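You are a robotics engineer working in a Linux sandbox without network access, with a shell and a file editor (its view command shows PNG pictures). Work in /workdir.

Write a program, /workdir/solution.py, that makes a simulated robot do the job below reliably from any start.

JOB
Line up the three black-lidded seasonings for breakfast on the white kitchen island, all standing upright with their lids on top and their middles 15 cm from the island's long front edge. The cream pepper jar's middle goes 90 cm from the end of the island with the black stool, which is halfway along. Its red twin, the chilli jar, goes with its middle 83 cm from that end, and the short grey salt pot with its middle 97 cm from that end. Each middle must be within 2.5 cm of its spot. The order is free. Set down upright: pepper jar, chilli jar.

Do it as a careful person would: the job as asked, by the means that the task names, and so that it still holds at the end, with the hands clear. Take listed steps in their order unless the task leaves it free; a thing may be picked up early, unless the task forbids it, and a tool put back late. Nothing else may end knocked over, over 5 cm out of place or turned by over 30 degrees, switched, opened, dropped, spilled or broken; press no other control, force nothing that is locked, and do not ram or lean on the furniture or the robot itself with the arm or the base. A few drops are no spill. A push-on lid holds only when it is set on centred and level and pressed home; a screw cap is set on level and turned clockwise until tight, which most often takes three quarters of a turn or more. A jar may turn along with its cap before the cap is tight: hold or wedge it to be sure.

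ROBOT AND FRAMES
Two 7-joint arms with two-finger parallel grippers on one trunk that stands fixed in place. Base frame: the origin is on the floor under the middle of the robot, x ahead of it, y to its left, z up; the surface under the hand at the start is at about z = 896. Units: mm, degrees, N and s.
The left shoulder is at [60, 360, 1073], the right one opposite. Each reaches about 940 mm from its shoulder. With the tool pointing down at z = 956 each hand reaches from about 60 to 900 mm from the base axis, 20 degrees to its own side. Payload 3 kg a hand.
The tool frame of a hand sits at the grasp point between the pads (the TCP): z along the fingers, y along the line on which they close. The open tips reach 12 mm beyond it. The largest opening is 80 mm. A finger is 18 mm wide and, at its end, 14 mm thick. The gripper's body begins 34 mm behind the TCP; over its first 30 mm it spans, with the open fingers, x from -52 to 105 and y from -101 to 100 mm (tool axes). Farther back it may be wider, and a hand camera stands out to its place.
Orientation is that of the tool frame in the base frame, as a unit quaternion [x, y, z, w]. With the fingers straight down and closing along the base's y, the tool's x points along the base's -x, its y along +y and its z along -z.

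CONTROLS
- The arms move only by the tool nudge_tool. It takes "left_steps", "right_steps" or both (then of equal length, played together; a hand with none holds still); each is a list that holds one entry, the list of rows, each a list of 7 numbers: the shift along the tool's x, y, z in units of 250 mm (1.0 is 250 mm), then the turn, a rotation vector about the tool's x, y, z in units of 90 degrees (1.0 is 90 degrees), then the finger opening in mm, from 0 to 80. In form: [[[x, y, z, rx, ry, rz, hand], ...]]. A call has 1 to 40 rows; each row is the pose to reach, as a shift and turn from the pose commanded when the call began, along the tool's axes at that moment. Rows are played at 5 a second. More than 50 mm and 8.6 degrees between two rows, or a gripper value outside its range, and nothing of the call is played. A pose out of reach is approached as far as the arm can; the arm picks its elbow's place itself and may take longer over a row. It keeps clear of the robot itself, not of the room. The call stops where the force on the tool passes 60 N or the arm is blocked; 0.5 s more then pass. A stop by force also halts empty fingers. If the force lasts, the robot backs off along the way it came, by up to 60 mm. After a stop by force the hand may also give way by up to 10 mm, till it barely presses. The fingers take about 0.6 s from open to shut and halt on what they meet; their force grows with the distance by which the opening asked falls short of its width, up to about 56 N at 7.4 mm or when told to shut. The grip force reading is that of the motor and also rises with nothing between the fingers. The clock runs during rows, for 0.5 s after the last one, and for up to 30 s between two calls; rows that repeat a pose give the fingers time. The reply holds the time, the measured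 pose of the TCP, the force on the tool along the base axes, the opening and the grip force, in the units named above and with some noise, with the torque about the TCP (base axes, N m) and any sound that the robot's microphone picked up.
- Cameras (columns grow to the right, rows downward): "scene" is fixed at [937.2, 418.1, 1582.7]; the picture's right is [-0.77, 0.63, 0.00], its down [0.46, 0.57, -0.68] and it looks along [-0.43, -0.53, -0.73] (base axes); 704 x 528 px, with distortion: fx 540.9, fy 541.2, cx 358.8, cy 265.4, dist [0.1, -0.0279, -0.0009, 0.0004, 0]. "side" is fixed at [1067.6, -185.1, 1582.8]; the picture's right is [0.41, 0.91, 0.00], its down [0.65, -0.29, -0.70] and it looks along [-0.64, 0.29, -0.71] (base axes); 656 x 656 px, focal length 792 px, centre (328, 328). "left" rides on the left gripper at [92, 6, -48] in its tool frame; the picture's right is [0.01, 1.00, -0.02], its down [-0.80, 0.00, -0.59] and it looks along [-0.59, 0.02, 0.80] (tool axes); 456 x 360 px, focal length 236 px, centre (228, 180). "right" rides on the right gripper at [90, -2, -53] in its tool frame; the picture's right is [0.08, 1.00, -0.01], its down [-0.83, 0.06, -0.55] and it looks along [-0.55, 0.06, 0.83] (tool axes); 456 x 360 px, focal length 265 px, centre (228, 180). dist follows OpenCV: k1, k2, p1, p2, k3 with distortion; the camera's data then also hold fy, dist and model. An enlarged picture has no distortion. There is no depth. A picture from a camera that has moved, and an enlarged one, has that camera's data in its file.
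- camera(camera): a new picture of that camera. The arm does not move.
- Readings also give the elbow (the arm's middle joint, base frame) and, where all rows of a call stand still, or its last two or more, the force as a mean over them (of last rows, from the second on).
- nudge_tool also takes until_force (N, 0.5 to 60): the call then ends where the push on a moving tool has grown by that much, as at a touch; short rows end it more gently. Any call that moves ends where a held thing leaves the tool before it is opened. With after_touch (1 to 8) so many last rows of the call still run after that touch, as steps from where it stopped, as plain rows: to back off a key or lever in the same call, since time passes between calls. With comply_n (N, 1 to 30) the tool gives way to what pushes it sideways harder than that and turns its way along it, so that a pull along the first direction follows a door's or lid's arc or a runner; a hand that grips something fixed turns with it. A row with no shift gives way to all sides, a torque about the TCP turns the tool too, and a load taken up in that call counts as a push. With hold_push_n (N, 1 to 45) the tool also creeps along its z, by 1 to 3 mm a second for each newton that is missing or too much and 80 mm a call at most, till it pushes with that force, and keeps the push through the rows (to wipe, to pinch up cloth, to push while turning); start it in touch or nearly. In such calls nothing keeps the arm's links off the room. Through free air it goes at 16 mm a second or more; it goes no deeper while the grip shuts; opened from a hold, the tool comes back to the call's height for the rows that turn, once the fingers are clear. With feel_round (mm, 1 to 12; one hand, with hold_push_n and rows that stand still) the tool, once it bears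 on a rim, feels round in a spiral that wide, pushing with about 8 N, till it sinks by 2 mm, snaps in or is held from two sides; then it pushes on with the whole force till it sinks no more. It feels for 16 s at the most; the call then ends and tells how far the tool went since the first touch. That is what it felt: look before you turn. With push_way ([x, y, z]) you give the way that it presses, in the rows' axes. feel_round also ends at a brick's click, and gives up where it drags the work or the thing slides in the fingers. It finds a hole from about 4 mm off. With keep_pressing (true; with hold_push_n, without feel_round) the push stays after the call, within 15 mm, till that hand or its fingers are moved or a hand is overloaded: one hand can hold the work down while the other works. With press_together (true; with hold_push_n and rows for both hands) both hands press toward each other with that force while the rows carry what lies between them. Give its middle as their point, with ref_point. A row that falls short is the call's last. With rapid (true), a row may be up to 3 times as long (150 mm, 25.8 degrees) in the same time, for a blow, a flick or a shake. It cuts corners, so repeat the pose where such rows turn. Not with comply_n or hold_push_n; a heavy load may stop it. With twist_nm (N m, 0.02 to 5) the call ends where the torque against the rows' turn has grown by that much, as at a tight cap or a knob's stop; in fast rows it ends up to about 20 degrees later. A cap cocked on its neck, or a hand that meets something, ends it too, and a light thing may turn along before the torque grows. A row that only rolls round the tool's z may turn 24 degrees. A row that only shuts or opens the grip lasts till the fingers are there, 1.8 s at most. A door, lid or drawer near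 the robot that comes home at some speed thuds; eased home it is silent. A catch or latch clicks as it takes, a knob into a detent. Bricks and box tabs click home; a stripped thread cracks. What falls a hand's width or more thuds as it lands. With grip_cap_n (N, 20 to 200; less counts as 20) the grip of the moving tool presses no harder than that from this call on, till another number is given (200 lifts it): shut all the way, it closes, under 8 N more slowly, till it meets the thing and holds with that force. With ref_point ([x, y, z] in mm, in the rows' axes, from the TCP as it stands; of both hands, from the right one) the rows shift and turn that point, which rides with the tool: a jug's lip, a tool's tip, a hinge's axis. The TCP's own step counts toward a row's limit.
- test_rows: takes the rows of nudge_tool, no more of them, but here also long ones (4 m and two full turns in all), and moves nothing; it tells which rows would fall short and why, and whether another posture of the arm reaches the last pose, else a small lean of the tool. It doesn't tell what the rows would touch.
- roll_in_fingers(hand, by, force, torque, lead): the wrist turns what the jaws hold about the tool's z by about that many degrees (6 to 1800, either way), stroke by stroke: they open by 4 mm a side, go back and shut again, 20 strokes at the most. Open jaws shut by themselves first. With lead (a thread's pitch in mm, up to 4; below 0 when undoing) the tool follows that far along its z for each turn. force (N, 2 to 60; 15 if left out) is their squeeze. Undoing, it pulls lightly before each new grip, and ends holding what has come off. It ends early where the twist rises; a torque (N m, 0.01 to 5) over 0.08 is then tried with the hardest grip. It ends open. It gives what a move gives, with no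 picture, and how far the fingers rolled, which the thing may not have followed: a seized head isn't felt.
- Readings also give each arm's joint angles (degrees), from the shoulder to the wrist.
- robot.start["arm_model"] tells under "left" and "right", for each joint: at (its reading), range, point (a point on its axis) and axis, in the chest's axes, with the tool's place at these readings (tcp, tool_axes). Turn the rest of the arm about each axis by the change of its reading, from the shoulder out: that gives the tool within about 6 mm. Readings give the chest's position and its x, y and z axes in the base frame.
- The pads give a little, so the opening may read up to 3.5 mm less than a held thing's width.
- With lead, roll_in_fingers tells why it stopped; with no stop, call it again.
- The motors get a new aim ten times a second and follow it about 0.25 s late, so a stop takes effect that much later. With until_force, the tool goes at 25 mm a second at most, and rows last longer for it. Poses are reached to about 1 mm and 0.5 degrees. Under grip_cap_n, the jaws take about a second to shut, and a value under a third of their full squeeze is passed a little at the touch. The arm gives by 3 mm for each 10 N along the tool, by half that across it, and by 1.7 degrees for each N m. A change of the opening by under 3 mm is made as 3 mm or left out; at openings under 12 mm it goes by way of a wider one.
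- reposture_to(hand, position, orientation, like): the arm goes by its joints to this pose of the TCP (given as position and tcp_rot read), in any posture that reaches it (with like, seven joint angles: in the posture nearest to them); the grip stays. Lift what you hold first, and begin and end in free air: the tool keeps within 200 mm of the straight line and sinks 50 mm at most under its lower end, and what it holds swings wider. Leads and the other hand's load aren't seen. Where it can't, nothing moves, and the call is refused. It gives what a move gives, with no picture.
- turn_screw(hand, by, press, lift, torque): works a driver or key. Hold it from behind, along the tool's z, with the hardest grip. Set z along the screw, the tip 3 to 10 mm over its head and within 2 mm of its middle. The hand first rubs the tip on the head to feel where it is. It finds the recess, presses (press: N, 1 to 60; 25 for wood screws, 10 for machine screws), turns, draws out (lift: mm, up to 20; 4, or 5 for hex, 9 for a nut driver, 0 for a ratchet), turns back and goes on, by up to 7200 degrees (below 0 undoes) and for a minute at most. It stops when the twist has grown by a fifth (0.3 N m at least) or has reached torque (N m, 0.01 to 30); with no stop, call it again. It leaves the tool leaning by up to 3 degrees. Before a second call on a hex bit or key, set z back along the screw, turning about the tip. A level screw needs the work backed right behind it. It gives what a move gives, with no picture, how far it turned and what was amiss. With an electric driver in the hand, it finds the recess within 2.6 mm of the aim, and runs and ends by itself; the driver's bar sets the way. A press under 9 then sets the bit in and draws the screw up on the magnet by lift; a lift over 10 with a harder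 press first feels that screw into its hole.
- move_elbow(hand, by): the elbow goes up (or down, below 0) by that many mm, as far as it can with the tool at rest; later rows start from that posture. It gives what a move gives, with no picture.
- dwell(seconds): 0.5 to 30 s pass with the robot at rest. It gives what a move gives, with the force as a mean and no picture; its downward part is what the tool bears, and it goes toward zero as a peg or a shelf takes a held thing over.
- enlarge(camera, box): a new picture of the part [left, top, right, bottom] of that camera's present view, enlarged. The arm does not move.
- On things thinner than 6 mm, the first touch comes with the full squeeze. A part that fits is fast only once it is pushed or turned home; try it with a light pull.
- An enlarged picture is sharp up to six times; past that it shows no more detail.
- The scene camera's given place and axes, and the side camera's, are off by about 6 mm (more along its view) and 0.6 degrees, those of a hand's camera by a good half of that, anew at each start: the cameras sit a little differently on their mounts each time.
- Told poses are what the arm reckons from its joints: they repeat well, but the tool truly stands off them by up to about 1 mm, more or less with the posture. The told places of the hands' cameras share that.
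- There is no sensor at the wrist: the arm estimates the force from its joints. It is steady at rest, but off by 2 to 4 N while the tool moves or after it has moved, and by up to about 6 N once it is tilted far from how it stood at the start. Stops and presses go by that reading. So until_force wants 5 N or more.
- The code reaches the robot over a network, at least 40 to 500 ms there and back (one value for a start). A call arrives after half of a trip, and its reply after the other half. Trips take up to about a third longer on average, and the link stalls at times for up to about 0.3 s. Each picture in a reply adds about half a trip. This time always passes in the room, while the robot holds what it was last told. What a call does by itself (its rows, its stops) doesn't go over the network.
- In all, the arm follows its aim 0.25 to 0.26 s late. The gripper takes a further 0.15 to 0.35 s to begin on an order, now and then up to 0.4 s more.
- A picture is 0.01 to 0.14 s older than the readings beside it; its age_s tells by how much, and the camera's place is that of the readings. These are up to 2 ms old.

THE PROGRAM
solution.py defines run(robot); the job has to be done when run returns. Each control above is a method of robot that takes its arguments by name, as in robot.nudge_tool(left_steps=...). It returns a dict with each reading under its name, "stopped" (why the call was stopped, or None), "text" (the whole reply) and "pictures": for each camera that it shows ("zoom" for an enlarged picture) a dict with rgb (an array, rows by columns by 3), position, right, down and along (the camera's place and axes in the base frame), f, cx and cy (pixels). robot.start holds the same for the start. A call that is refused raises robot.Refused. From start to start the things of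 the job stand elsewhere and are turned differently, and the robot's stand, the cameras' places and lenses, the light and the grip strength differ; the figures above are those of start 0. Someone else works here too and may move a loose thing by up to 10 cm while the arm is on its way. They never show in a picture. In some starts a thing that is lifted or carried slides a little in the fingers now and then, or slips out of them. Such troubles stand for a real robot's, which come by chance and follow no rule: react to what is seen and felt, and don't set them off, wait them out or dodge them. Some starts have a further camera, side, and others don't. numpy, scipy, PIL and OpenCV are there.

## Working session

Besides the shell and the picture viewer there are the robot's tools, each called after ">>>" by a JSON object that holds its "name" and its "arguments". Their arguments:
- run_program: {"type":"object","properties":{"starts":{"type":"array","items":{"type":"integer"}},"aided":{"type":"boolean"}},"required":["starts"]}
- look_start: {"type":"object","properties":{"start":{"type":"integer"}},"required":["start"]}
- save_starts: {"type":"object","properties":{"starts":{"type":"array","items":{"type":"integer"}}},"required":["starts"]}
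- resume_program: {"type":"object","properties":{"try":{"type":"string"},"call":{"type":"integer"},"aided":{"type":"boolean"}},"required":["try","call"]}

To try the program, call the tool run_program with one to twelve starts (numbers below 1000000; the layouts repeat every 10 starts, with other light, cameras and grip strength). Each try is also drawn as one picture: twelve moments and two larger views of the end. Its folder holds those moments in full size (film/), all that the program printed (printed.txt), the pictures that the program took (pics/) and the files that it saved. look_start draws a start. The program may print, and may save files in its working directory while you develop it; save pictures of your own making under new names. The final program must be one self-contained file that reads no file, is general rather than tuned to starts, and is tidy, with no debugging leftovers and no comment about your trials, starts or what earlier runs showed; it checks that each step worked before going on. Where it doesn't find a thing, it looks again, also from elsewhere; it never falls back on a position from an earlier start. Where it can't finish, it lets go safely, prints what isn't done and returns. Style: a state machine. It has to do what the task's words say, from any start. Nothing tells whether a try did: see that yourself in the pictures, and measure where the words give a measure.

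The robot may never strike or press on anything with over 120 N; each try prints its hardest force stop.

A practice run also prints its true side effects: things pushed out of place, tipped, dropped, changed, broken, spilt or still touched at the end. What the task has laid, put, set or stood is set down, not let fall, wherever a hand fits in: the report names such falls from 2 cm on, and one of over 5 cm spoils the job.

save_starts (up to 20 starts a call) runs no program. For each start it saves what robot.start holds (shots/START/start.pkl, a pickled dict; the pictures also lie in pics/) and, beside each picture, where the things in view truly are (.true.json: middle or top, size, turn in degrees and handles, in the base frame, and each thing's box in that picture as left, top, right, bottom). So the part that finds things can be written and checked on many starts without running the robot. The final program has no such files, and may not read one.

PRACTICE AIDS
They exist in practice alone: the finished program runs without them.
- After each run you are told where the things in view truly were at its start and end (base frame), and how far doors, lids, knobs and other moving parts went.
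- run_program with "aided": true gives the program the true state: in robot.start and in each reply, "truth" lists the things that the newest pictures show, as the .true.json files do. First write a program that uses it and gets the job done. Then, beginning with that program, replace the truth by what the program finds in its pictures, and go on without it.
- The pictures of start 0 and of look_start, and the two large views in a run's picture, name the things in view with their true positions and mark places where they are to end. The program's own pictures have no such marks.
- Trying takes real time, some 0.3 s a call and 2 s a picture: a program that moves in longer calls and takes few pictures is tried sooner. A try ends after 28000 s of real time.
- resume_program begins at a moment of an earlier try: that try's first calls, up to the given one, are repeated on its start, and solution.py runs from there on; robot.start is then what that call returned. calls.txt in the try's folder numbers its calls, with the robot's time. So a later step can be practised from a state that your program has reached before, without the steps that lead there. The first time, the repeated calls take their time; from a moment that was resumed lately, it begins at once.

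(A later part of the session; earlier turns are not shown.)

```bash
            self.open_hand(side, opening_for(self.transfer.target))
            self.back_off(side)
        return State.LOOK if self.scene else State.SURVEY

    def give_up(self):
        """Set down what is held, and take both hands clear."""
        if self.held:
            side, pose = self.transfer.side, self.hands.pose(self.transfer.side)
            if self.hands.holds(side, self.held):
                self.hands.feel_towards(side, np.r_[pose[:2], self.transfer.pick[2] - 5, pose[3:]], 6, 2.0)
            self.open_hand(side, opening_for(self.held))
            self.back_off(side)
        for side in SIDES:
            self.travel(side, for_side(side, REST_POSE))
        return State.DONE

    # What the states share.

    def other_side(self):
        return next(side for side in SIDES if side != self.transfer.side)

    def avoid_this_grip(self):
        self.awkward.append((self.transfer.name, self.transfer.side, self.transfer.pick))

    def open_hand(self, side, opening):
        for _ in range(3):
            self.hands.set_opening(side, opening)
            if self.hands.width(side) > opening - 5:
                self.held = None
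                return
        raise Interrupted("the fingers did not open")

    def back_off(self, side):
        """Draw a hand that is down among the things back along its fingers."""
        pose = self.hands.pose(side)
        if pose[2] < self.island.z + 140:
            self.hands.follow(side, [backed_off(pose, 80.0)], row_length=12.0)

    def travel(self, side, goal):
        """Move an empty hand to a pose, round whatever is known to be in the way."""
        corners = [self.hands.pose(side), goal]
        if np.linalg.norm(goal - corners[0]) < 5:
            return
        if self.scene:
            body = hand_points(self.hands.width(side))
            corners, room = self.scene.route(side, *corners, body, self.jars.values(), carrying=False)
            print('   travel',side,len(corners),round(room)) #DEV
        self.hands.follow(side, corners[1:])

    def views_from(self, left_poses):
        """Raise the hands, and take both hands' pictures from each of these poses."""
        for side in SIDES:
            pose = self.hands.pose(side)
            if pose[2] < HIGH - 40:
                straight_up = shifted(pose, min(HIGH - 50 - pose[2], 120) * UP)
                self.travel(side, for_side(side, left_poses[0]) if self.scene else straight_up)
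        views = []
        for pose in left_poses:
            self.hands.move_both(pose)
            views += [self.hands.look(side) for side in SIDES]
        return views

    def measure_spots(self, views):
        """Calibrate the cameras, then work out the three spots from the island and the stool."""
        self.hands.mounts = calibrate_mounts(views)
        for view in views:
            view.correct(self.hands.mounts[view.side])
        self.island = measure_island(views)
        stool = self.island and find_stool_end(views, self.island)
        if not stool:
            print("The island's edges or the stool were not found.")
            return False
        self.spots = {name: self.island.point(FROM_FRONT_EDGE, self.island.ends[stool] - SIDES[stool] * distance)
                      for name, distance in FROM_STOOL_END.items()}
        return True

    def update_jars(self, views):
        found = find_jars(views, self.island, self.jars)
        self.jars.update(found)
        self.unseen = FROM_STOOL_END.keys() - found.keys()
        if self.unseen:
            print("Not found:", ", ".join(sorted(self.unseen)))
        return not self.unseen

    def alarmed_by(self, views):
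        """Whether the views show that something on the worktop has been moved."""
        if self.alarms == MAX_ALARMS:
            return False
        for view in views:
            other = next(side for side in SIDES if side != view.side)
            pose = self.hands.pose(other)
            balls = arm_posture(other, pose)[0][:, None] + 90 * np.array(list(product((-1, 1), repeat=3)))
            arm = [pose[:3] + hand_points(WIDE_OPEN) @ tool_axes(pose).T, *balls] if pose[2] < HIGH - 40 else []
            if self.scene.shows_change(view, self.jars.values(), arm):
                print("Something on the worktop has been moved.")
                self.alarms += 1
                return True
        return False

    def report(self):
        for name in FROM_STOOL_END:
            if not self.spots or name in self.unseen:
                print(f"NOT DONE: the {name} or its spot was not found.")
                continue
            jar = self.jars[name]
            off = np.linalg.norm((jar.middle - self.spots[name])[:2])
            verdict = "NOT DONE" if not jar.upright or off > TOLERANCE else "Done" if self.seen_in else "Unchecked"
            print(f"{verdict}: the {name} {'stands' if jar.upright else 'lies'} {off:.0f} mm from its spot.")


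def run(robot):
    Job(robot).run()
E
cat > dev/harness.py <<'E'

# ---- development harness
import sys as _sys, pickle as _pk, time as _time
class _Spy:
    def __init__(s,r): s.r=r; s.start=r.start; s.Refused=r.Refused; s.last=r.start; s.log=[]; s.truth={}; s.n=0; s.tr(r.start)
    def tr(s,r):
        for t in r.get('truth',[]):
            o=s.truth.get(t['name'])
            if o and t['name']!='egg' and 'tilt' in t and 'tilt' in o and (np.linalg.norm(np.array(o['centre'])-t['centre'])>3 or abs(o['tilt']-t['tilt'])>3):
                held=s.job.held and s.job.transfer.name in t['name']
                if not held or t['tilt']>3: print('   TRUTH moved',t['name'],o['centre'],t['centre'],t['tilt'],'held' if held else '','call',s.n)
            s.truth[t['name']]=t
    def nudge_tool(s,**k):
        s.n+=1; s.last=r=s.r.nudge_tool(**k)
        extra=[l for l in r['text'].split('\n') if not l.startswith(('left','right','chest','t:')) and 'as was asked' not in l]
        if extra: print('   call',s.n,extra)
        s.tr(r); return r
    def test_rows(s,**k):
        s.n+=1; r=s.r.test_rows(**k)
        if 'short' in r['text']: print('   test',r['text'])
        return r
    def camera(s,camera):
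        s.n+=1; r=s.r.camera(camera=camera); s.tr(r)
        s.log.append(dict(tag=s.n,cam=camera,pic=r['pictures'][camera],read={k:v for k,v in s.last.items() if k not in('pictures','truth')},truth=dict(s.truth))); return r
    def __getattr__(s,n): return getattr(s.r,n)
def _prelude(job,spy): pass
#PRELUDE
def run(robot):
    _sys.stdout=open('out.txt','w',buffering=1); np.set_printoptions(suppress=True,linewidth=200)
    spy=_Spy(robot); spy.job=job=Job(spy); t0=_time.time()
    try:
        job=_prelude(job,spy) or job; spy.job=job
        job.run()
    finally:
        print('real',round(_time.time()-t0),'cpu',round(_time.process_time()),'spots',job.spots and np.round(list(job.spots.values()),1).tolist())
        _pk.dump(spy.log,open('log.pkl','wb'))
        if job.scene: _pk.dump(dict(heights=job.scene.heights,island=job.island.__dict__,mounts=job.hands.mounts,jars={n:j.__dict__ for n,j in job.jars.items()}),open('state.pkl','wb'))
E
cat > dev/build.sh <<'E'
#!/bin/bash
# build.sh dev [prelude] | final
cd /workdir
if [ "$1" = final ]; then cat src/*.py | grep -v '#DEV' > solution.py
else cat src/*.py > solution.py; if [ -n "$2" ]; then sed "/#PRELUDE/r $2" dev/harness.py >> solution.py; else cat dev/harness.py >> solution.py; fi; fi
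python3 -m py_compile solution.py && wc -l solution.py
E
chmod +x dev/build.sh; dev/build.sh dev
cat > dev/t5.py <<'E'
from load import *
np.set_printoptions(suppress=True,linewidth=200)
def setup(s):
    f=f'/workdir/data/{s}.scn'
    if not os.path.exists(f):
        V,I,T=load(s); J=find_jars(V,I,{}); pickle.dump((I.__dict__,{n:j.__dict__ for n,j in J.items()},map_heights(V,I),T),open(f,'wb'))
    I,J,H,T=pickle.load(open(f,'rb')); I=Island(**I); J={n:Jar(**j) for n,j in J.items()}
    spots={n:I.point(150,I.ends['left']-d) for n,d in FROM_STOOL_END.items()}
    return Scene(I,H,J.values()),J,spots,T
if __name__=='__main__':
  for s in map(int,sys.argv[1:]):
    S,J,spots,T=setup(s); print('START',s,len(J))
    for k in range(7):
        P=Planner(S,spots,[]); t0=time.time()
        if not P.misplaced(J): break
        t=next(P.proposals(J),None)
        if not t: print('NO PLAN'); break
        print('     ',t.pick[:5].astype(int),t.place[:5].astype(int),round(t.merit,1),'%.1fs'%(time.time()-t0)); J[t.name]=t.target
E
cd dev; python3 t5.py 0 1 2 3 4 5 8 2>&1 | tr -s ' '
```

```text
1352 solution.py
START 0 3
 way salt pot left 25.0 2 [104. 37. 37.]
 [703 194 920 -13 0] [ 716 -50 920 -133 0] 32.6 0.8s
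 way chilli jar right 25.0 5 [40. 0. 69.]
 way chilli jar right 25.0 5 [47. 27. 85.]
 [ 630 -207 969 76 20] [712 89 969 16 20] 33.4 2.2s
 way pepper jar right 25.0 5 [17. 6. 20.]
 way pepper jar left 25.0 5 [17. 6. 19.]
 way pepper jar right 25.0 5 [18. 6. 19.]
 way pepper jar right 45.0 5 [17. 11. 20.]
 way pepper jar left 45.0 5 [17. 8. 19.]
 way pepper jar right 45.0 5 [18. 11. 19.]
 way pepper jar right 125.0 2 [17. -1. 20.]
 way pepper jar left 125.0 5 [17. 17. 19.]
 [604 -83 969 61 -10] [ 714 19 969 -103 -10] 17.5 6.7s
START 1 3
 way salt pot left 25.0 2 [159. 35. 35.]
 [603 340 920 0 10] [708 -93 920 -59 10] 34.5 0.7s
 way pepper jar right 25.0 5 [ 7. 6. 19.]
 [ 602 -413 973 60 -10] [707 -23 973 105 -10] 5.2 5.5s
 way chilli jar left 25.0 5 [57. 25. 25.]
 [ 676 -197 973 -59 20] [707 46 973 -89 20] 32.1 1.1s
START 2 3
 way salt pot right 25.0 2 [73. 42. 42.]
 [575 130 921 31 0] [681 -13 921 31 0] 36.4 0.8s
 way chilli jar right 25.0 5 [70. 0. 83.]
 way chilli jar right 25.0 5 [59. 0. 84.]
 way chilli jar right 25.0 5 [76. 0. 81.]
 way pepper jar left 25.0 5 [54. 20. 20.]
 [ 652 -132 971 -88 10] [679 56 971 -88 10] 34.9 4.2s
 way chilli jar right 25.0 5 [ 70. -19. 22.]
 way chilli jar right 25.0 5 [59. 0. 24.]
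 way chilli jar right 45.0 5 [ 70. -14. 22.]
 way chilli jar right 45.0 5 [ 59. -20. 24.]
 way chilli jar right 125.0 5 [70. 6. 22.]
 way chilli jar right 125.0 5 [59. 0. 24.]
 way chilli jar right 240.0 2 [70. -1. 22.]
 way chilli jar right 240.0 2 [59. 24. 24.]
 [ 763 -490 971 -13 20] [677 126 971 46 20] 14.8 5.7s
START 3 3
 way pepper jar right 25.0 2 [ 69. 69. 128.]
 [ 759 -107 972 18 0] [ 655 -214 972 18 0] 38.3 6.6s
 way salt pot left 25.0 2 [40. 40. 69.]
 [828 -10 918 -26 20] [734 -38 918 -26 20] 32.6 0.7s
 way chilli jar right 25.0 5 [10. 10. 67.]
 [ 853 -307 972 33 10] [724 100 972 63 10] 10.3 1.3s
 way pepper jar right 25.0 5 [132. 19. 19.]
 [ 655 -214 972 18 10] [729 31 972 78 10] 33.7 1.1s
START 4 3
 way salt pot left 25.0 2 [121. 31. 31.]
 [618 444 922 1 20] [714 -66 922 -73 20] 32.3 0.8s
 way chilli jar right 25.0 5 [65. 28. 84.]
 [ 770 -383 971 31 10] [711 73 971 31 10] 37.5 1.3s
 way pepper jar right 25.0 5 [39. 19. 19.]
 [ 728 -155 971 76 10] [713 3 971 76 10] 33.5 1.2s
START 5 3
 way salt pot left 25.0 2 [154. 93. 98.]
 [575 436 921 5 0] [743 50 921 -24 0] 38.0 0.7s
 way chilli jar left 25.0 5 [108. 28. 88.]
 [ 677 -241 970 -39 30] [728 189 970 -24 30] 33.7 1.2s
 way pepper jar right 25.0 5 [42. 18. 18.]
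 [ 834 -262 970 35 20] [736 119 970 80 20] 29.9 1.1s
START 8 3
 way salt pot left 25.0 2 [ 44. 44. 111.]
 [784 331 933 18 10] [752 -31 933 -26 10] 35.6 0.7s
 way chilli jar right 25.0 5 [38. 27. 79.]
 [ 839 -327 974 -11 20] [744 108 974 33 20] 29.0 1.2s
 way pepper jar right 25.0 5 [18. 18. 20.]
 [ 749 -387 974 93 10] [748 38 974 78 10] 29.6 1.0s
```

```bash
cd /workdir && wc -l src/*.py dev/*.py && cat src/00_head.py src/10_view.py src/20_island.py
```

```text
    51 src/00_head.py
   125 src/10_view.py
   119 src/20_island.py
    84 src/30_map.py
   199 src/40_jars.py
   169 src/50_arm.py
   250 src/60_plan.py
   318 src/70_job.py
    38 dev/base.py
    39 dev/cal.py
    37 dev/harness.py
    21 dev/load.py
     8 dev/m.py
    16 dev/mont.py
  1315 dev/sol.py
     5 dev/t1.py
    15 dev/t2.py
    32 dev/t3.py
    10 dev/t4.py
    18 dev/t5.py
  2869 total
"""Line up the chilli jar, the pepper jar and the salt pot along the kitchen island's front edge.

The hand cameras measure the island, find the stool and the seasonings, and map what else stands
there. A state machine (class Job) then moves one seasoning at a time and checks every step.
Lengths are in mm and angles in degrees, in the base frame unless another frame is named.
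"""
from dataclasses import dataclass, replace
from enum import Enum, auto
from itertools import combinations, permutations, product

import cv2
import numpy as np
from scipy import ndimage
from scipy.optimize import least_squares
from scipy.spatial.transform import Rotation

# The job.
FROM_FRONT_EDGE = 150.0
FROM_STOOL_END = {"salt pot": 970.0, "chilli jar": 830.0, "pepper jar": 900.0}
TOLERANCE = 25.0
WELL_PLACED = 12.0

SIDES = {"left": 1, "right": -1}
UP = np.array([0.0, 0.0, 1.0])
WIDE_OPEN = 80.0


def unit(vectors):
    return vectors / np.maximum(np.linalg.norm(vectors, axis=-1, keepdims=True), 1e-9)


def heading(angle):
    """The level unit vector at this angle from the base's x axis."""
    return np.array([np.cos(np.radians(angle)), np.sin(np.radians(angle)), 0.0])


def bearing(vector):
    return np.degrees(np.arctan2(vector[..., 1], vector[..., 0]))


def ring(centre, axis, radius, count):
    """Points on a circle round an axis."""
    first = unit(np.cross(axis, [1.0, 0.0, 0.0] if abs(axis[2]) > 0.7 else UP))
    turn = np.linspace(0, 2 * np.pi, count, endpoint=False)[:, None]
    return centre + radius * (np.cos(turn) * first + np.sin(turn) * np.cross(axis, first))


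def disc(radius):
    return cv2.getStructuringElement(cv2.MORPH_ELLIPSE, (2 * radius + 1, 2 * radius + 1))


# ------------------------------------------------------------------------------------ pictures

class View:
    """A hand camera's picture, with its colours scaled so that the island's top is (1, 1, 1)."""

    def __init__(self, side, picture, tcp, tool_axes, opening):
        self.side = side
        self.rgb = np.ascontiguousarray(picture["rgb"], np.uint8)
        self.focal = picture["f"]
        self.centre = np.array([picture["cx"], picture["cy"]]) - 0.5
        self.told_position = np.array(picture["position"], float)
        self.told_axes = np.array([picture[name] for name in ("right", "down", "along")], float)
        self.position, self.axes = self.told_position, self.told_axes
        self.visible = ~self._finger_mask(tcp, tool_axes, opening)
        self.colour = self._white_balanced()
        self.value = self.colour.max(axis=2)
        self.tint = 1 - self.colour.min(axis=2) / np.maximum(self.value, 1e-3)

    def _finger_mask(self, tcp, tool_axes, opening):
        mask = np.zeros(self.rgb.shape[:2], np.uint8)
        for sign in (-1, 1):
            tip = product((-15, 15), (-6, 20), (18,))
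            root = product((-18, 18), (-6, 34), (-36,))
            corners = (np.array([*tip, *root]) + [0, opening / 2, 0]) * [1, sign, 1]
            mask |= self.silhouette(tcp + corners @ tool_axes.T)
        return mask > 0

    def _white_balanced(self):
        smooth = cv2.GaussianBlur(self.rgb.astype(np.float32), (0, 0), 0.7)
        pixels = smooth[self.visible][::5]
        whiteness = pixels.min(axis=1)
        white = np.median(pixels[whiteness >= 0.85 * np.percentile(whiteness, 92)], axis=0)
        return smooth / np.maximum(white, 1)

    def corrected(self, mount):
        """Position and axes, given the mount's error: a shift and a turn in the camera's axes."""
        turn = Rotation.from_rotvec(mount[3:], degrees=True).as_matrix()
        return self.told_position + mount[:3] @ self.told_axes, turn @ self.told_axes

    def correct(self, mount):
        self.position, self.axes = self.corrected(mount)

    def project(self, points):
        """The pixels of points, and their depths."""
        local = (points - self.position) @ self.axes.T
        depth = np.maximum(local[..., 2], 1.0)
        return local[..., :2] * (self.focal / depth[..., None]) + self.centre, depth

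    def local_rays(self, pixels):
        return unit(np.c_[(pixels - self.centre) / self.focal, np.ones(len(pixels))])

    def rays(self, pixels):
        return self.local_rays(pixels) @ self.axes

    def silhouette(self, points):
        """The mask of the points' convex hull."""
        pixels = np.clip(self.project(points)[0], -5000, 5000).round().astype(np.int32)
        mask = np.zeros(self.rgb.shape[:2], np.uint8)
        return cv2.fillConvexPoly(mask, cv2.convexHull(pixels), 1)

    def at_pixels(self, image, pixels):
        """An image's values at pixels, and which of these the view shows."""
        height, width = self.visible.shape
        column, row = np.rint(pixels[..., 0]), np.rint(pixels[..., 1])
        inside = (column >= 0) & (column < width) & (row >= 0) & (row < height)
        index = (row * inside).astype(int), (column * inside).astype(int)
        return image[index], inside & self.visible[index]

    def at_points(self, image, points):
        return self.at_pixels(image, self.project(points)[0])


def meet_level(origins, rays, z):
    """Where downward rays meet the level plane at height z."""
    return origins + rays * ((z - origins[..., 2]) / np.minimum(rays[..., 2], -1e-3))[..., None]


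def match_features(views):
    """Features that two views share: both views' indices, and the rays in each camera's axes."""
    sift = cv2.SIFT_create(500, contrastThreshold=0.02, enable_precise_upscale=True)
    found = {}
    for index, view in enumerate(views):
        grey = cv2.cvtColor(view.rgb, cv2.COLOR_RGB2GRAY)
        keys, codes = sift.detectAndCompute(grey, view.visible.astype(np.uint8))
        if len(keys) > 2:
            found[index] = view.local_rays(np.array([key.pt for key in keys])), unit(np.sqrt(codes))
    rows = [np.zeros((0, 8))]
    for (i, (rays_i, codes_i)), (j, (rays_j, codes_j)) in combinations(found.items(), 2):
        likeness = codes_i @ codes_j.T
        partner = likeness.argmax(axis=1)
        second, best = (1 - np.sort(likeness, axis=1)[:, -2:]).T
        sure = (best < 0.64 * second) & (likeness.argmax(axis=0)[partner] == np.arange(len(partner)))
        rows.append(np.c_[np.tile([i, j], (sure.sum(), 1)), rays_i[sure], rays_j[partner[sure]]])
    rows = np.vstack(rows)
    return rows[:, :2].astype(int), rows[:, 2:].reshape(-1, 2, 3)


def calibrate_mounts(views):
    """The error of each hand camera's mount: the one that makes the rays to shared features meet."""
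    pairs, local_rays = match_features(views)
    spread = np.tile([3.0, 3.0, 5.0, 0.4, 0.4, 0.4], len(SIDES))

    def by_side(errors):
        return dict(zip(SIDES, errors.reshape(len(SIDES), 6)))

    def misses(errors):
        """By how many pixels the rays of each pair miss each other, and which pairs make sense."""
        cameras = [view.corrected(by_side(errors)[view.side]) for view in views]
        positions, axes = (np.array(part)[pairs] for part in zip(*cameras))
        first, second = np.einsum("nki,nkij->knj", local_rays, axes)
        base, normal = positions[:, 1] - positions[:, 0], np.cross(first, second)
        sine = np.maximum(np.linalg.norm(normal, axis=1), 1e-6)
        ranges = np.array([(np.cross(base, ray) * normal).sum(axis=1) for ray in (second, first)])
        ranges /= sine ** 2
        miss = views[0].focal * (base * normal).sum(axis=1) / sine / (np.hypot(*ranges) + 1e-6)
        return miss, (abs(miss) < 8) & (ranges > 150).all(axis=0) & (sine > 0.1)

    errors = np.zeros(len(spread))
    usable = misses(errors)[1]
    for noise in (2.0, 0.4):
        errors = least_squares(lambda e: np.r_[misses(e)[0][usable] / noise, 0.7 * e / spread],
                               errors, loss="cauchy", x_scale=spread).x
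    return by_side(errors)


# ---------------------------------------------------------------------------------- the island

@dataclass
class Island:
    """The island's top: its height, and its front edge and ends along its own two axes."""
    z: float
    turn: float
    front: float
    ends: dict

    @property
    def inward(self):
        return heading(self.turn)

    @property
    def leftward(self):
        return heading(self.turn + 90)

    def point(self, depth, along):
        return (self.front + depth) * self.inward + along * self.leftward + self.z * UP

    def depth(self, points):
        return points @ self.inward - self.front

    def margin(self, points):
        """How far points lie inside the front edge and both ends."""
        along = points @ self.leftward
        return np.minimum(self.depth(points),
                          np.minimum(self.ends["left"] - along, along - self.ends["right"]))


def outline_rays(view):
    """Rays to the outline of the largest white region of a view."""
    white = ((view.value > 0.62) & (view.tint < 0.16) & view.visible).astype(np.uint8)
    white = cv2.morphologyEx(white, cv2.MORPH_OPEN, disc(2))
    contours, _ = cv2.findContours(white, cv2.RETR_EXTERNAL, cv2.CHAIN_APPROX_NONE)
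    if not contours:
        return np.zeros((0, 3))
    pixels = max(contours, key=cv2.contourArea)[:, 0]
    tangent = unit(np.roll(pixels, -3, axis=0) - np.roll(pixels, 3, axis=0))
    clear = cv2.erode(view.visible.astype(np.uint8), disc(4), borderValue=0) > 0
    rays = view.rays(pixels + 0.5 * tangent[:, ::-1] * [-1, 1])[clear[pixels[:, 1], pixels[:, 0]]]
    return rays[rays[:, 2] < -0.5][::2]


def densest(values, width):
    """How many values the fullest window of this width holds, and its middle."""
    if len(values) == 0:
        return 0, 0.0
    values = np.sort(values)
    counts = np.searchsorted(values, values + width) - np.arange(len(values))
    return counts.max(), values[counts.argmax()] + width / 2


def measure_island(views):
    """Fit the top's front edge and both ends to the white outlines; None if one isn't seen."""
    outlines = [outline_rays(view) for view in views]
    rays = np.vstack(outlines)
    origins = np.repeat([view.position for view in views], [len(part) for part in outlines], axis=0)

    guesses = []
    for z in np.arange(780.0, 1020.0, 8.0):
        points = meet_level(origins[::2], rays[::2], z)
        guesses += [(*densest(points @ heading(turn), 8), z, turn) for turn in np.arange(-30, 30, 0.5)]
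    _, front, z, turn = max(guesses)
    island = Island(z, turn, front, {})

    # Only a camera above the top sees the upper edge of the slab as its outline.
    above = island.depth(origins) > 0
    origins, rays = origins[above], rays[above]

    def misses(trial):
        points = meet_level(origins, rays, trial.z)
        along = points @ trial.leftward
        return np.array([trial.depth(points), *(along - trial.ends[side] for side in SIDES)])

    def unpack(numbers):
        return Island(*numbers[:3], dict(zip(SIDES, numbers[3:])))

    for band in (12.0, 6.0, 4.0):
        points = meet_level(origins, rays, island.z)
        along = points[abs(island.depth(points) - 170) < 150] @ island.leftward
        for side, sign in SIDES.items():
            island.ends[side] = densest(along[sign * along > 400], band)[1]
        on_edge = abs(misses(island)) < band
        if on_edge.sum(axis=1).min() < 60:
            return None
        island = unpack(least_squares(lambda numbers: misses(unpack(numbers))[on_edge],
                                      [island.z, island.turn, island.front, *island.ends.values()],
                                      loss="soft_l1").x)
    return island


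def black_seat_width(views, island, side):
    """The width of the largest patch at seat height beside one end that is black in every view."""
    step = 10
    depth, beyond = np.mgrid[-100:800:step, -100:450:step]
    level = island.point(depth[..., None], island.ends[side] + SIDES[side] * beyond[..., None])
    widest = 0.0
    for drop in (150, 250, 350, 450):
        points = level - drop * UP
        seen, black = np.zeros((2, *depth.shape))
        for view in views:
            value, shown = view.at_points(view.value, points)
            rays = unit(points - view.position)
            shown &= (rays[..., 2] < -0.6) & (island.margin(meet_level(view.position, rays, island.z)) < 0)
            seen += shown
            black += shown & (value < 0.45) & (value * view.at_points(view.tint, points)[0] < 0.05)
        patch = np.pad((seen >= 2) & (black >= 0.75 * seen), 1)
        widest = max(widest, 2 * step * ndimage.distance_transform_edt(patch).max())
    return widest


def find_stool_end(views, island):
    """The end of the island at which the black stool stands; None if the views don't tell."""
    (narrow, _), (wide, side) = sorted((black_seat_width(views, island, side), side) for side in SIDES)
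    return side if wide > 100 and wide > 1.5 * narrow else None
```

```bash
cd /workdir && cat src/30_map.py src/40_jars.py
```

```text
# ------------------------------------------------------------------- what stands on the island

CELL = 6.0
GRID_ORIGIN = np.array([360.0, -1020.0])
GRID = GRID_ORIGIN + CELL * np.moveaxis(np.mgrid[:140, :341], 0, -1)
LEVELS = np.arange(0.0, 300.0, CELL)


def grid_at(z):
    return np.dstack([GRID, np.full(GRID.shape[:2], z)])


def without_specks(mask, area):
    """The mask without its regions of fewer pixels than this."""
    _, labels, stats, _ = cv2.connectedComponentsWithStats(mask.astype(np.uint8), connectivity=4)
    return mask & (stats[labels, cv2.CC_STAT_AREA] >= area)


def clutter_distance(view):
    """For each pixel, its distance from anything but bare worktop."""
    grey = view.colour.mean(axis=2)
    detail = cv2.GaussianBlur(grey, (0, 0), 0.6) - cv2.GaussianBlur(grey, (0, 0), 2.5)
    plain = (view.value > 0.55) & (view.tint < 0.11) & view.visible
    grain = 1.5 * np.median(abs(detail[plain])) if plain.any() else 0.0
    marked = without_specks(~plain | (abs(detail) > max(DT, GR * grain)), 6)
    marked = cv2.morphologyEx(marked.astype(np.uint8), cv2.MORPH_CLOSE, disc(3)) > 0
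    return cv2.distanceTransform(without_specks(~marked, HOLE).astype(np.uint8), cv2.DIST_L2, 3)


def filled_columns(heights, island):
    """Points that fill the space under a height map."""
    rows, columns, levels = np.nonzero((LEVELS <= heights[..., None]) & (heights[..., None] > 0))
    return np.c_[GRID[rows, columns], island.z + LEVELS[levels]]


def covered_by(view, points, spread):
    """The mask of the pixels that lie within so many pixels of the points' images."""
    pixels = view.project(points)[0]
    pixels = np.rint(pixels[view.at_pixels(view.value, pixels)[1]]).astype(int)
    mask = np.zeros(view.visible.shape, np.uint8)
    mask[pixels[:, 1], pixels[:, 0]] = 1
    return cv2.dilate(mask, disc(spread)) > 0


def before_worktop(view, points, island):
    """Which points have the mapped part of the worktop behind them in this view."""
    behind = meet_level(view.position, points - view.position, island.z)
    return (island.margin(behind) > 15) & (behind[:, 0] < GRID[-1, 0, 0])


DT, HOLE, TB, ALLOW, GR, NU, RAD, SP = 0.018, 1500, 0.3, 1.5, 4, 3, 0.8, 3
def map_heights(views, island):
    """The height of what stands on each cell of the grid.

    Space is empty where views see bare worktop through it. What is left counts if it is borne from
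    below, or if several views show something there that nothing else explains: a clear glass's rim.
    """
    distances = [clutter_distance(view) for view in views]
    cells = np.argwhere(island.margin(grid_at(island.z)) > -40)
    heights, gap, floating = np.zeros(GRID.shape[:2]), np.zeros(len(cells)), {}
    for level in LEVELS[1:]:
        points = grid_at(island.z + level)[tuple(cells.T)]
        seen, bare = np.zeros((2, len(cells)))
        for view, distance in zip(views, distances):
            pixels, depth = view.project(points)
            reach, shown = view.at_pixels(distance, pixels)
            shown &= before_worktop(view, points, island)
            seen += shown
            bare += shown & (reach * depth / view.focal > RAD * CELL)
        gap = np.maximum(0, gap + (bare + 0.3) / (seen + 0.5) - TB)
        left = (seen >= 2) & (bare < 2) & (bare < 0.2 * seen)
        heights[tuple(cells[left & (gap < ALLOW)].T)] = level
        floating[level] = cells[left & (gap >= ALLOW)]

    borne = filled_columns(heights, island)
    unexplained = [(distance < 2) & ~covered_by(view, borne, SP) for view, distance in zip(views, distances)]
    for level, cells in floating.items():
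        points = grid_at(island.z + level)[tuple(cells.T)]
        witnesses = sum(np.logical_and(*view.at_points(mask, points)) & before_worktop(view, points, island)
                        for view, mask in zip(views, unexplained))
        np.maximum.at(heights, tuple(cells[witnesses >= NU].T), level)
    return heights


# ------------------------------------------------------------------------------ the seasonings

@dataclass(frozen=True, eq=False)
class Jar:
    """A seasoning: the middle of its lid's face, the direction from foot to lid, and its sizes."""
    top: np.ndarray
    axis: np.ndarray
    height: float
    lid_radius: float
    lid_depth: float

    @property
    def radius(self):
        return 1.11 * self.lid_radius

    @property
    def upright(self):
        return self.axis[2] > 0.9

    @property
    def middle(self):
        return self.below_top(self.height / 2)

    def below_top(self, distance):
        return self.top - distance * self.axis

    def placed(self, spot, axis=UP):
        """This jar standing or lying with its middle over a spot on the worktop."""
        rise = self.height / 2 if abs(axis[2]) > 0.9 else self.radius
        return replace(self, top=spot + rise * UP + self.height / 2 * axis, axis=axis)

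    def lid_rims(self):
        return np.vstack([ring(self.below_top(down), self.axis, self.lid_radius, 32)
                          for down in (0, self.lid_depth)])

    def surface(self):
        return np.vstack([ring(self.below_top(down), self.axis, self.radius, 10)
                          for down in np.linspace(0, self.height, 3)] + [self.below_top(self.height)])

    def distance(self, points):
        offset = points - self.middle
        along = offset @ self.axis
        across = np.sqrt(np.maximum((offset ** 2).sum(axis=-1) - along ** 2, 0))
        return np.hypot(np.maximum(across - self.radius, 0), np.maximum(abs(along) - self.height / 2, 0))


# Rough shapes to start the search from; the true sizes are measured.
TALL_JAR = Jar(np.zeros(3), UP, 90.0, 20.5, 17.0)
SHORT_POT = Jar(np.zeros(3), UP, 40.0, 25.5, 11.0)
ROUGH_SHAPES = {"salt pot": SHORT_POT, "chilli jar": TALL_JAR, "pepper jar": TALL_JAR}


def blackness(view):
    return np.clip((0.62 - view.value) / 0.15, 0, 1) * (view.value * view.tint < 0.12)


def mean_over_views(views, images, points):
    """The mean of the images at each point, over the views that show it."""
    samples = [view.at_points(image, points) for view, image in zip(views, images)]
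    total = sum(values * shown for values, shown in samples)
    return total / np.maximum(sum(shown.astype(int) for _, shown in samples), min(2, len(views)))


def black_spots(views, island, level, radius):
    """Places at this level that are black from all sides, about as wide as a lid."""
    points = grid_at(island.z + level)
    black = mean_over_views(views, [blackness(view) for view in views], points) ** 2
    inner, outer = (disc(round(factor * radius / CELL)) for factor in (0.8, 1.7))
    core = cv2.filter2D(black, -1, inner / inner.sum())
    contrast = core - cv2.filter2D(black, -1, outer / outer.sum())
    peaks = (contrast == ndimage.maximum_filter(contrast, 7)) & (core > 0.45) & (contrast > 0.12)
    return points[peaks & (island.margin(points) > -30) & (island.depth(points) < 480)]


def lid_edges(view, jar, search):
    """Where the lid's outline is in a view, looking this far to either side of where it should be.

    Gives the rim points on the outline, the outward normals, the edge pixels, and which are clear.
    """
    pixels, depths = view.project(jar.lid_rims())
    indices = cv2.convexHull(pixels.astype(np.float32), returnPoints=False)[:, 0]
    outline, per_mm = pixels[indices], view.focal / depths.mean()
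    sides = unit(np.roll(outline, -1, axis=0) - outline)
    normals = unit(sides + np.roll(sides, 1, axis=0))[:, ::-1] * [1, -1]
    offsets = np.linspace(-1, 1, 41) * (search * per_mm + 1)
    probes = outline[:, None] + offsets[:, None] * normals[:, None]
    inside, outside = (cv2.remap(view.value, (probes + shift * normals[:, None]).astype(np.float32),
                                 None, cv2.INTER_LINEAR) for shift in (-1.5, 1.5))
    rise = (outside - inside) * (inside < 0.6)
    weight = np.maximum(rise - 0.8 * rise.max(axis=1, keepdims=True), 0) + 1e-9
    edges = outline + (weight @ offsets / weight.sum(axis=1))[:, None] * normals
    shown = view.at_pixels(view.value, probes)[1].all(axis=1) & (depths.min() > 30)
    return indices[shown], normals[shown], edges[shown], rise.max(axis=1)[shown] > 0.1


def fit_lid(views, jar, sizes_too=False):
    """Fit a jar to its lid's outlines. Gives the jar and the share of the outlines that agrees."""
    def varied(numbers):
        moved = replace(jar, top=jar.top + np.r_[numbers[:2], 0])
        if not jar.upright:
            return replace(moved, axis=heading(bearing(jar.axis) + 2 * numbers[2]))
        if not sizes_too:
            return moved
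        taller, wider, deeper = numbers[2:]
        return Jar(moved.top + taller * UP, UP, jar.height + taller,
                   jar.lid_radius + wider, jar.lid_depth + deeper)

    def misses(numbers):
        rims, parts = varied(numbers).lid_rims(), []
        for view, (indices, normals, edges, clear) in zip(views, found):
            pixels, depths = view.project(rims[indices])
            parts.append((((pixels - edges) * normals).sum(axis=1) * depths / view.focal)[clear])
        return np.concatenate(parts)

    unknowns = 3 if not jar.upright else 5 if sizes_too else 2
    for search in (9.0, 5.0, 3.0):
        found = [lid_edges(view, jar, search) for view in views]
        if sum(clear.sum() for *_, clear in found) < 10:
            return jar, 0.0
        fit = least_squares(misses, np.zeros(unknowns), loss="cauchy", f_scale=search / 4,
                            bounds=(-search, search))
        jar = varied(fit.x)
    return jar, (abs(fit.fun) < 2.0).sum() / sum(len(clear) for *_, clear in found)


def side_colours(views, jar, start, stop):
    """The colours that the views show on the jar's side, between two distances from its top."""
    outward = ring(np.zeros(3), jar.axis, 1.0, 24)
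    points = jar.below_top(np.linspace(start, stop, 6)[:, None, None]) + jar.lid_radius * outward
    samples = []
    for view in views:
        colours, shown = view.at_points(view.colour, points)
        samples.append(colours[shown & ((unit(view.position - points) * outward).sum(axis=2) > 0.3)])
    return np.vstack(samples)


def looks_like(name, views, jar):
    """Whether the jar has a black lid, and this seasoning's sizes and colour."""
    shape = ROUGH_SHAPES[name]
    if abs(jar.height - shape.height) > 16 or abs(jar.lid_radius / shape.lid_radius - 1) > 0.18:
        return False
    lid = side_colours(views, jar, 2, jar.lid_depth - 2)
    body = side_colours(views, jar, jar.lid_depth + 4, jar.lid_depth + 14)
    if len(lid) < 10 or len(body) < 10 or np.median(lid.max(axis=1)) > 0.45:
        return False
    is_red = np.mean(body[:, 0] > 1.5 * body[:, 1] + 0.03) > 0.35
    red, green, blue = np.median(body, axis=0)
    global DBG; DBG=np.round([np.median(lid.max(axis=1)),np.mean(body[:, 0] > 1.5 * body[:, 1] + 0.03),green,green/red,blue/red],2) #DEV
    if name == "chilli jar":
        return is_red
    return not is_red and green > 0.3 and abs(green / red - 1) < 0.15 and 0.55 < blue / red < 1.15


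def standing_fits(views, island, shape, sizes_too):
    """Fits of an upright jar of about this shape to each black spot at its lid's height."""
    spots = black_spots(views, island, shape.height - shape.lid_depth / 2, shape.lid_radius)
    return [fit_lid(views, shape.placed(np.r_[spot[:2], island.z]), sizes_too) for spot in spots]


def lying_fits(views, island, shape):
    """Fits of a jar on its side, wherever something solid lies behind a low black spot."""
    clutter = [clutter_distance(view) == 0 for view in views]
    fits = []
    for spot, angle in product(black_spots(views, island, shape.radius, shape.lid_depth), range(0, 360, 30)):
        axis = heading(angle)
        guess = replace(shape, top=spot + axis * shape.lid_depth / 2, axis=axis)
        core = guess.below_top(np.linspace(shape.lid_depth, shape.height - 5, 8)[:, None])
        if mean_over_views(views, clutter, core).mean() > 0.8:
            fits.append(fit_lid(views, guess))
    return fits


def best_fit(name, views, fits):
    good = [(share, jar) for jar, share in fits if share > 0.6 and looks_like(name, views, jar)]
    return max(good, key=lambda fit: fit[0])[1] if good else None


def find_jars(views, island, known):
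    """The seasonings that the views show, standing or lying, by name. Known ones keep their sizes."""
    found = {}
    for name, rough in ROUGH_SHAPES.items():
        shape = known.get(name, rough)
        jar = (best_fit(name, views, standing_fits(views, island, shape, name not in known))
               or best_fit(name, views, lying_fits(views, island, shape)))
        if jar:
            found[name] = jar
    return found


def confirm_jar(view, jar):
    """The jar as one close view shows it; None unless it is very near where it should be."""
    fitted, share = fit_lid([view], jar)
    inside = ring(fitted.below_top(jar.lid_depth / 2), fitted.axis, jar.lid_radius / 2, 12)
    black = mean_over_views([view], [blackness(view)], inside).mean()
    print('   confirm share %.2f black %.2f'%(share,black),np.round(fitted.middle-jar.middle,1)) #DEV
    near = np.linalg.norm(fitted.middle - jar.middle) < 9
    return fitted if share > 0.5 and black > 0.5 and near else None
```

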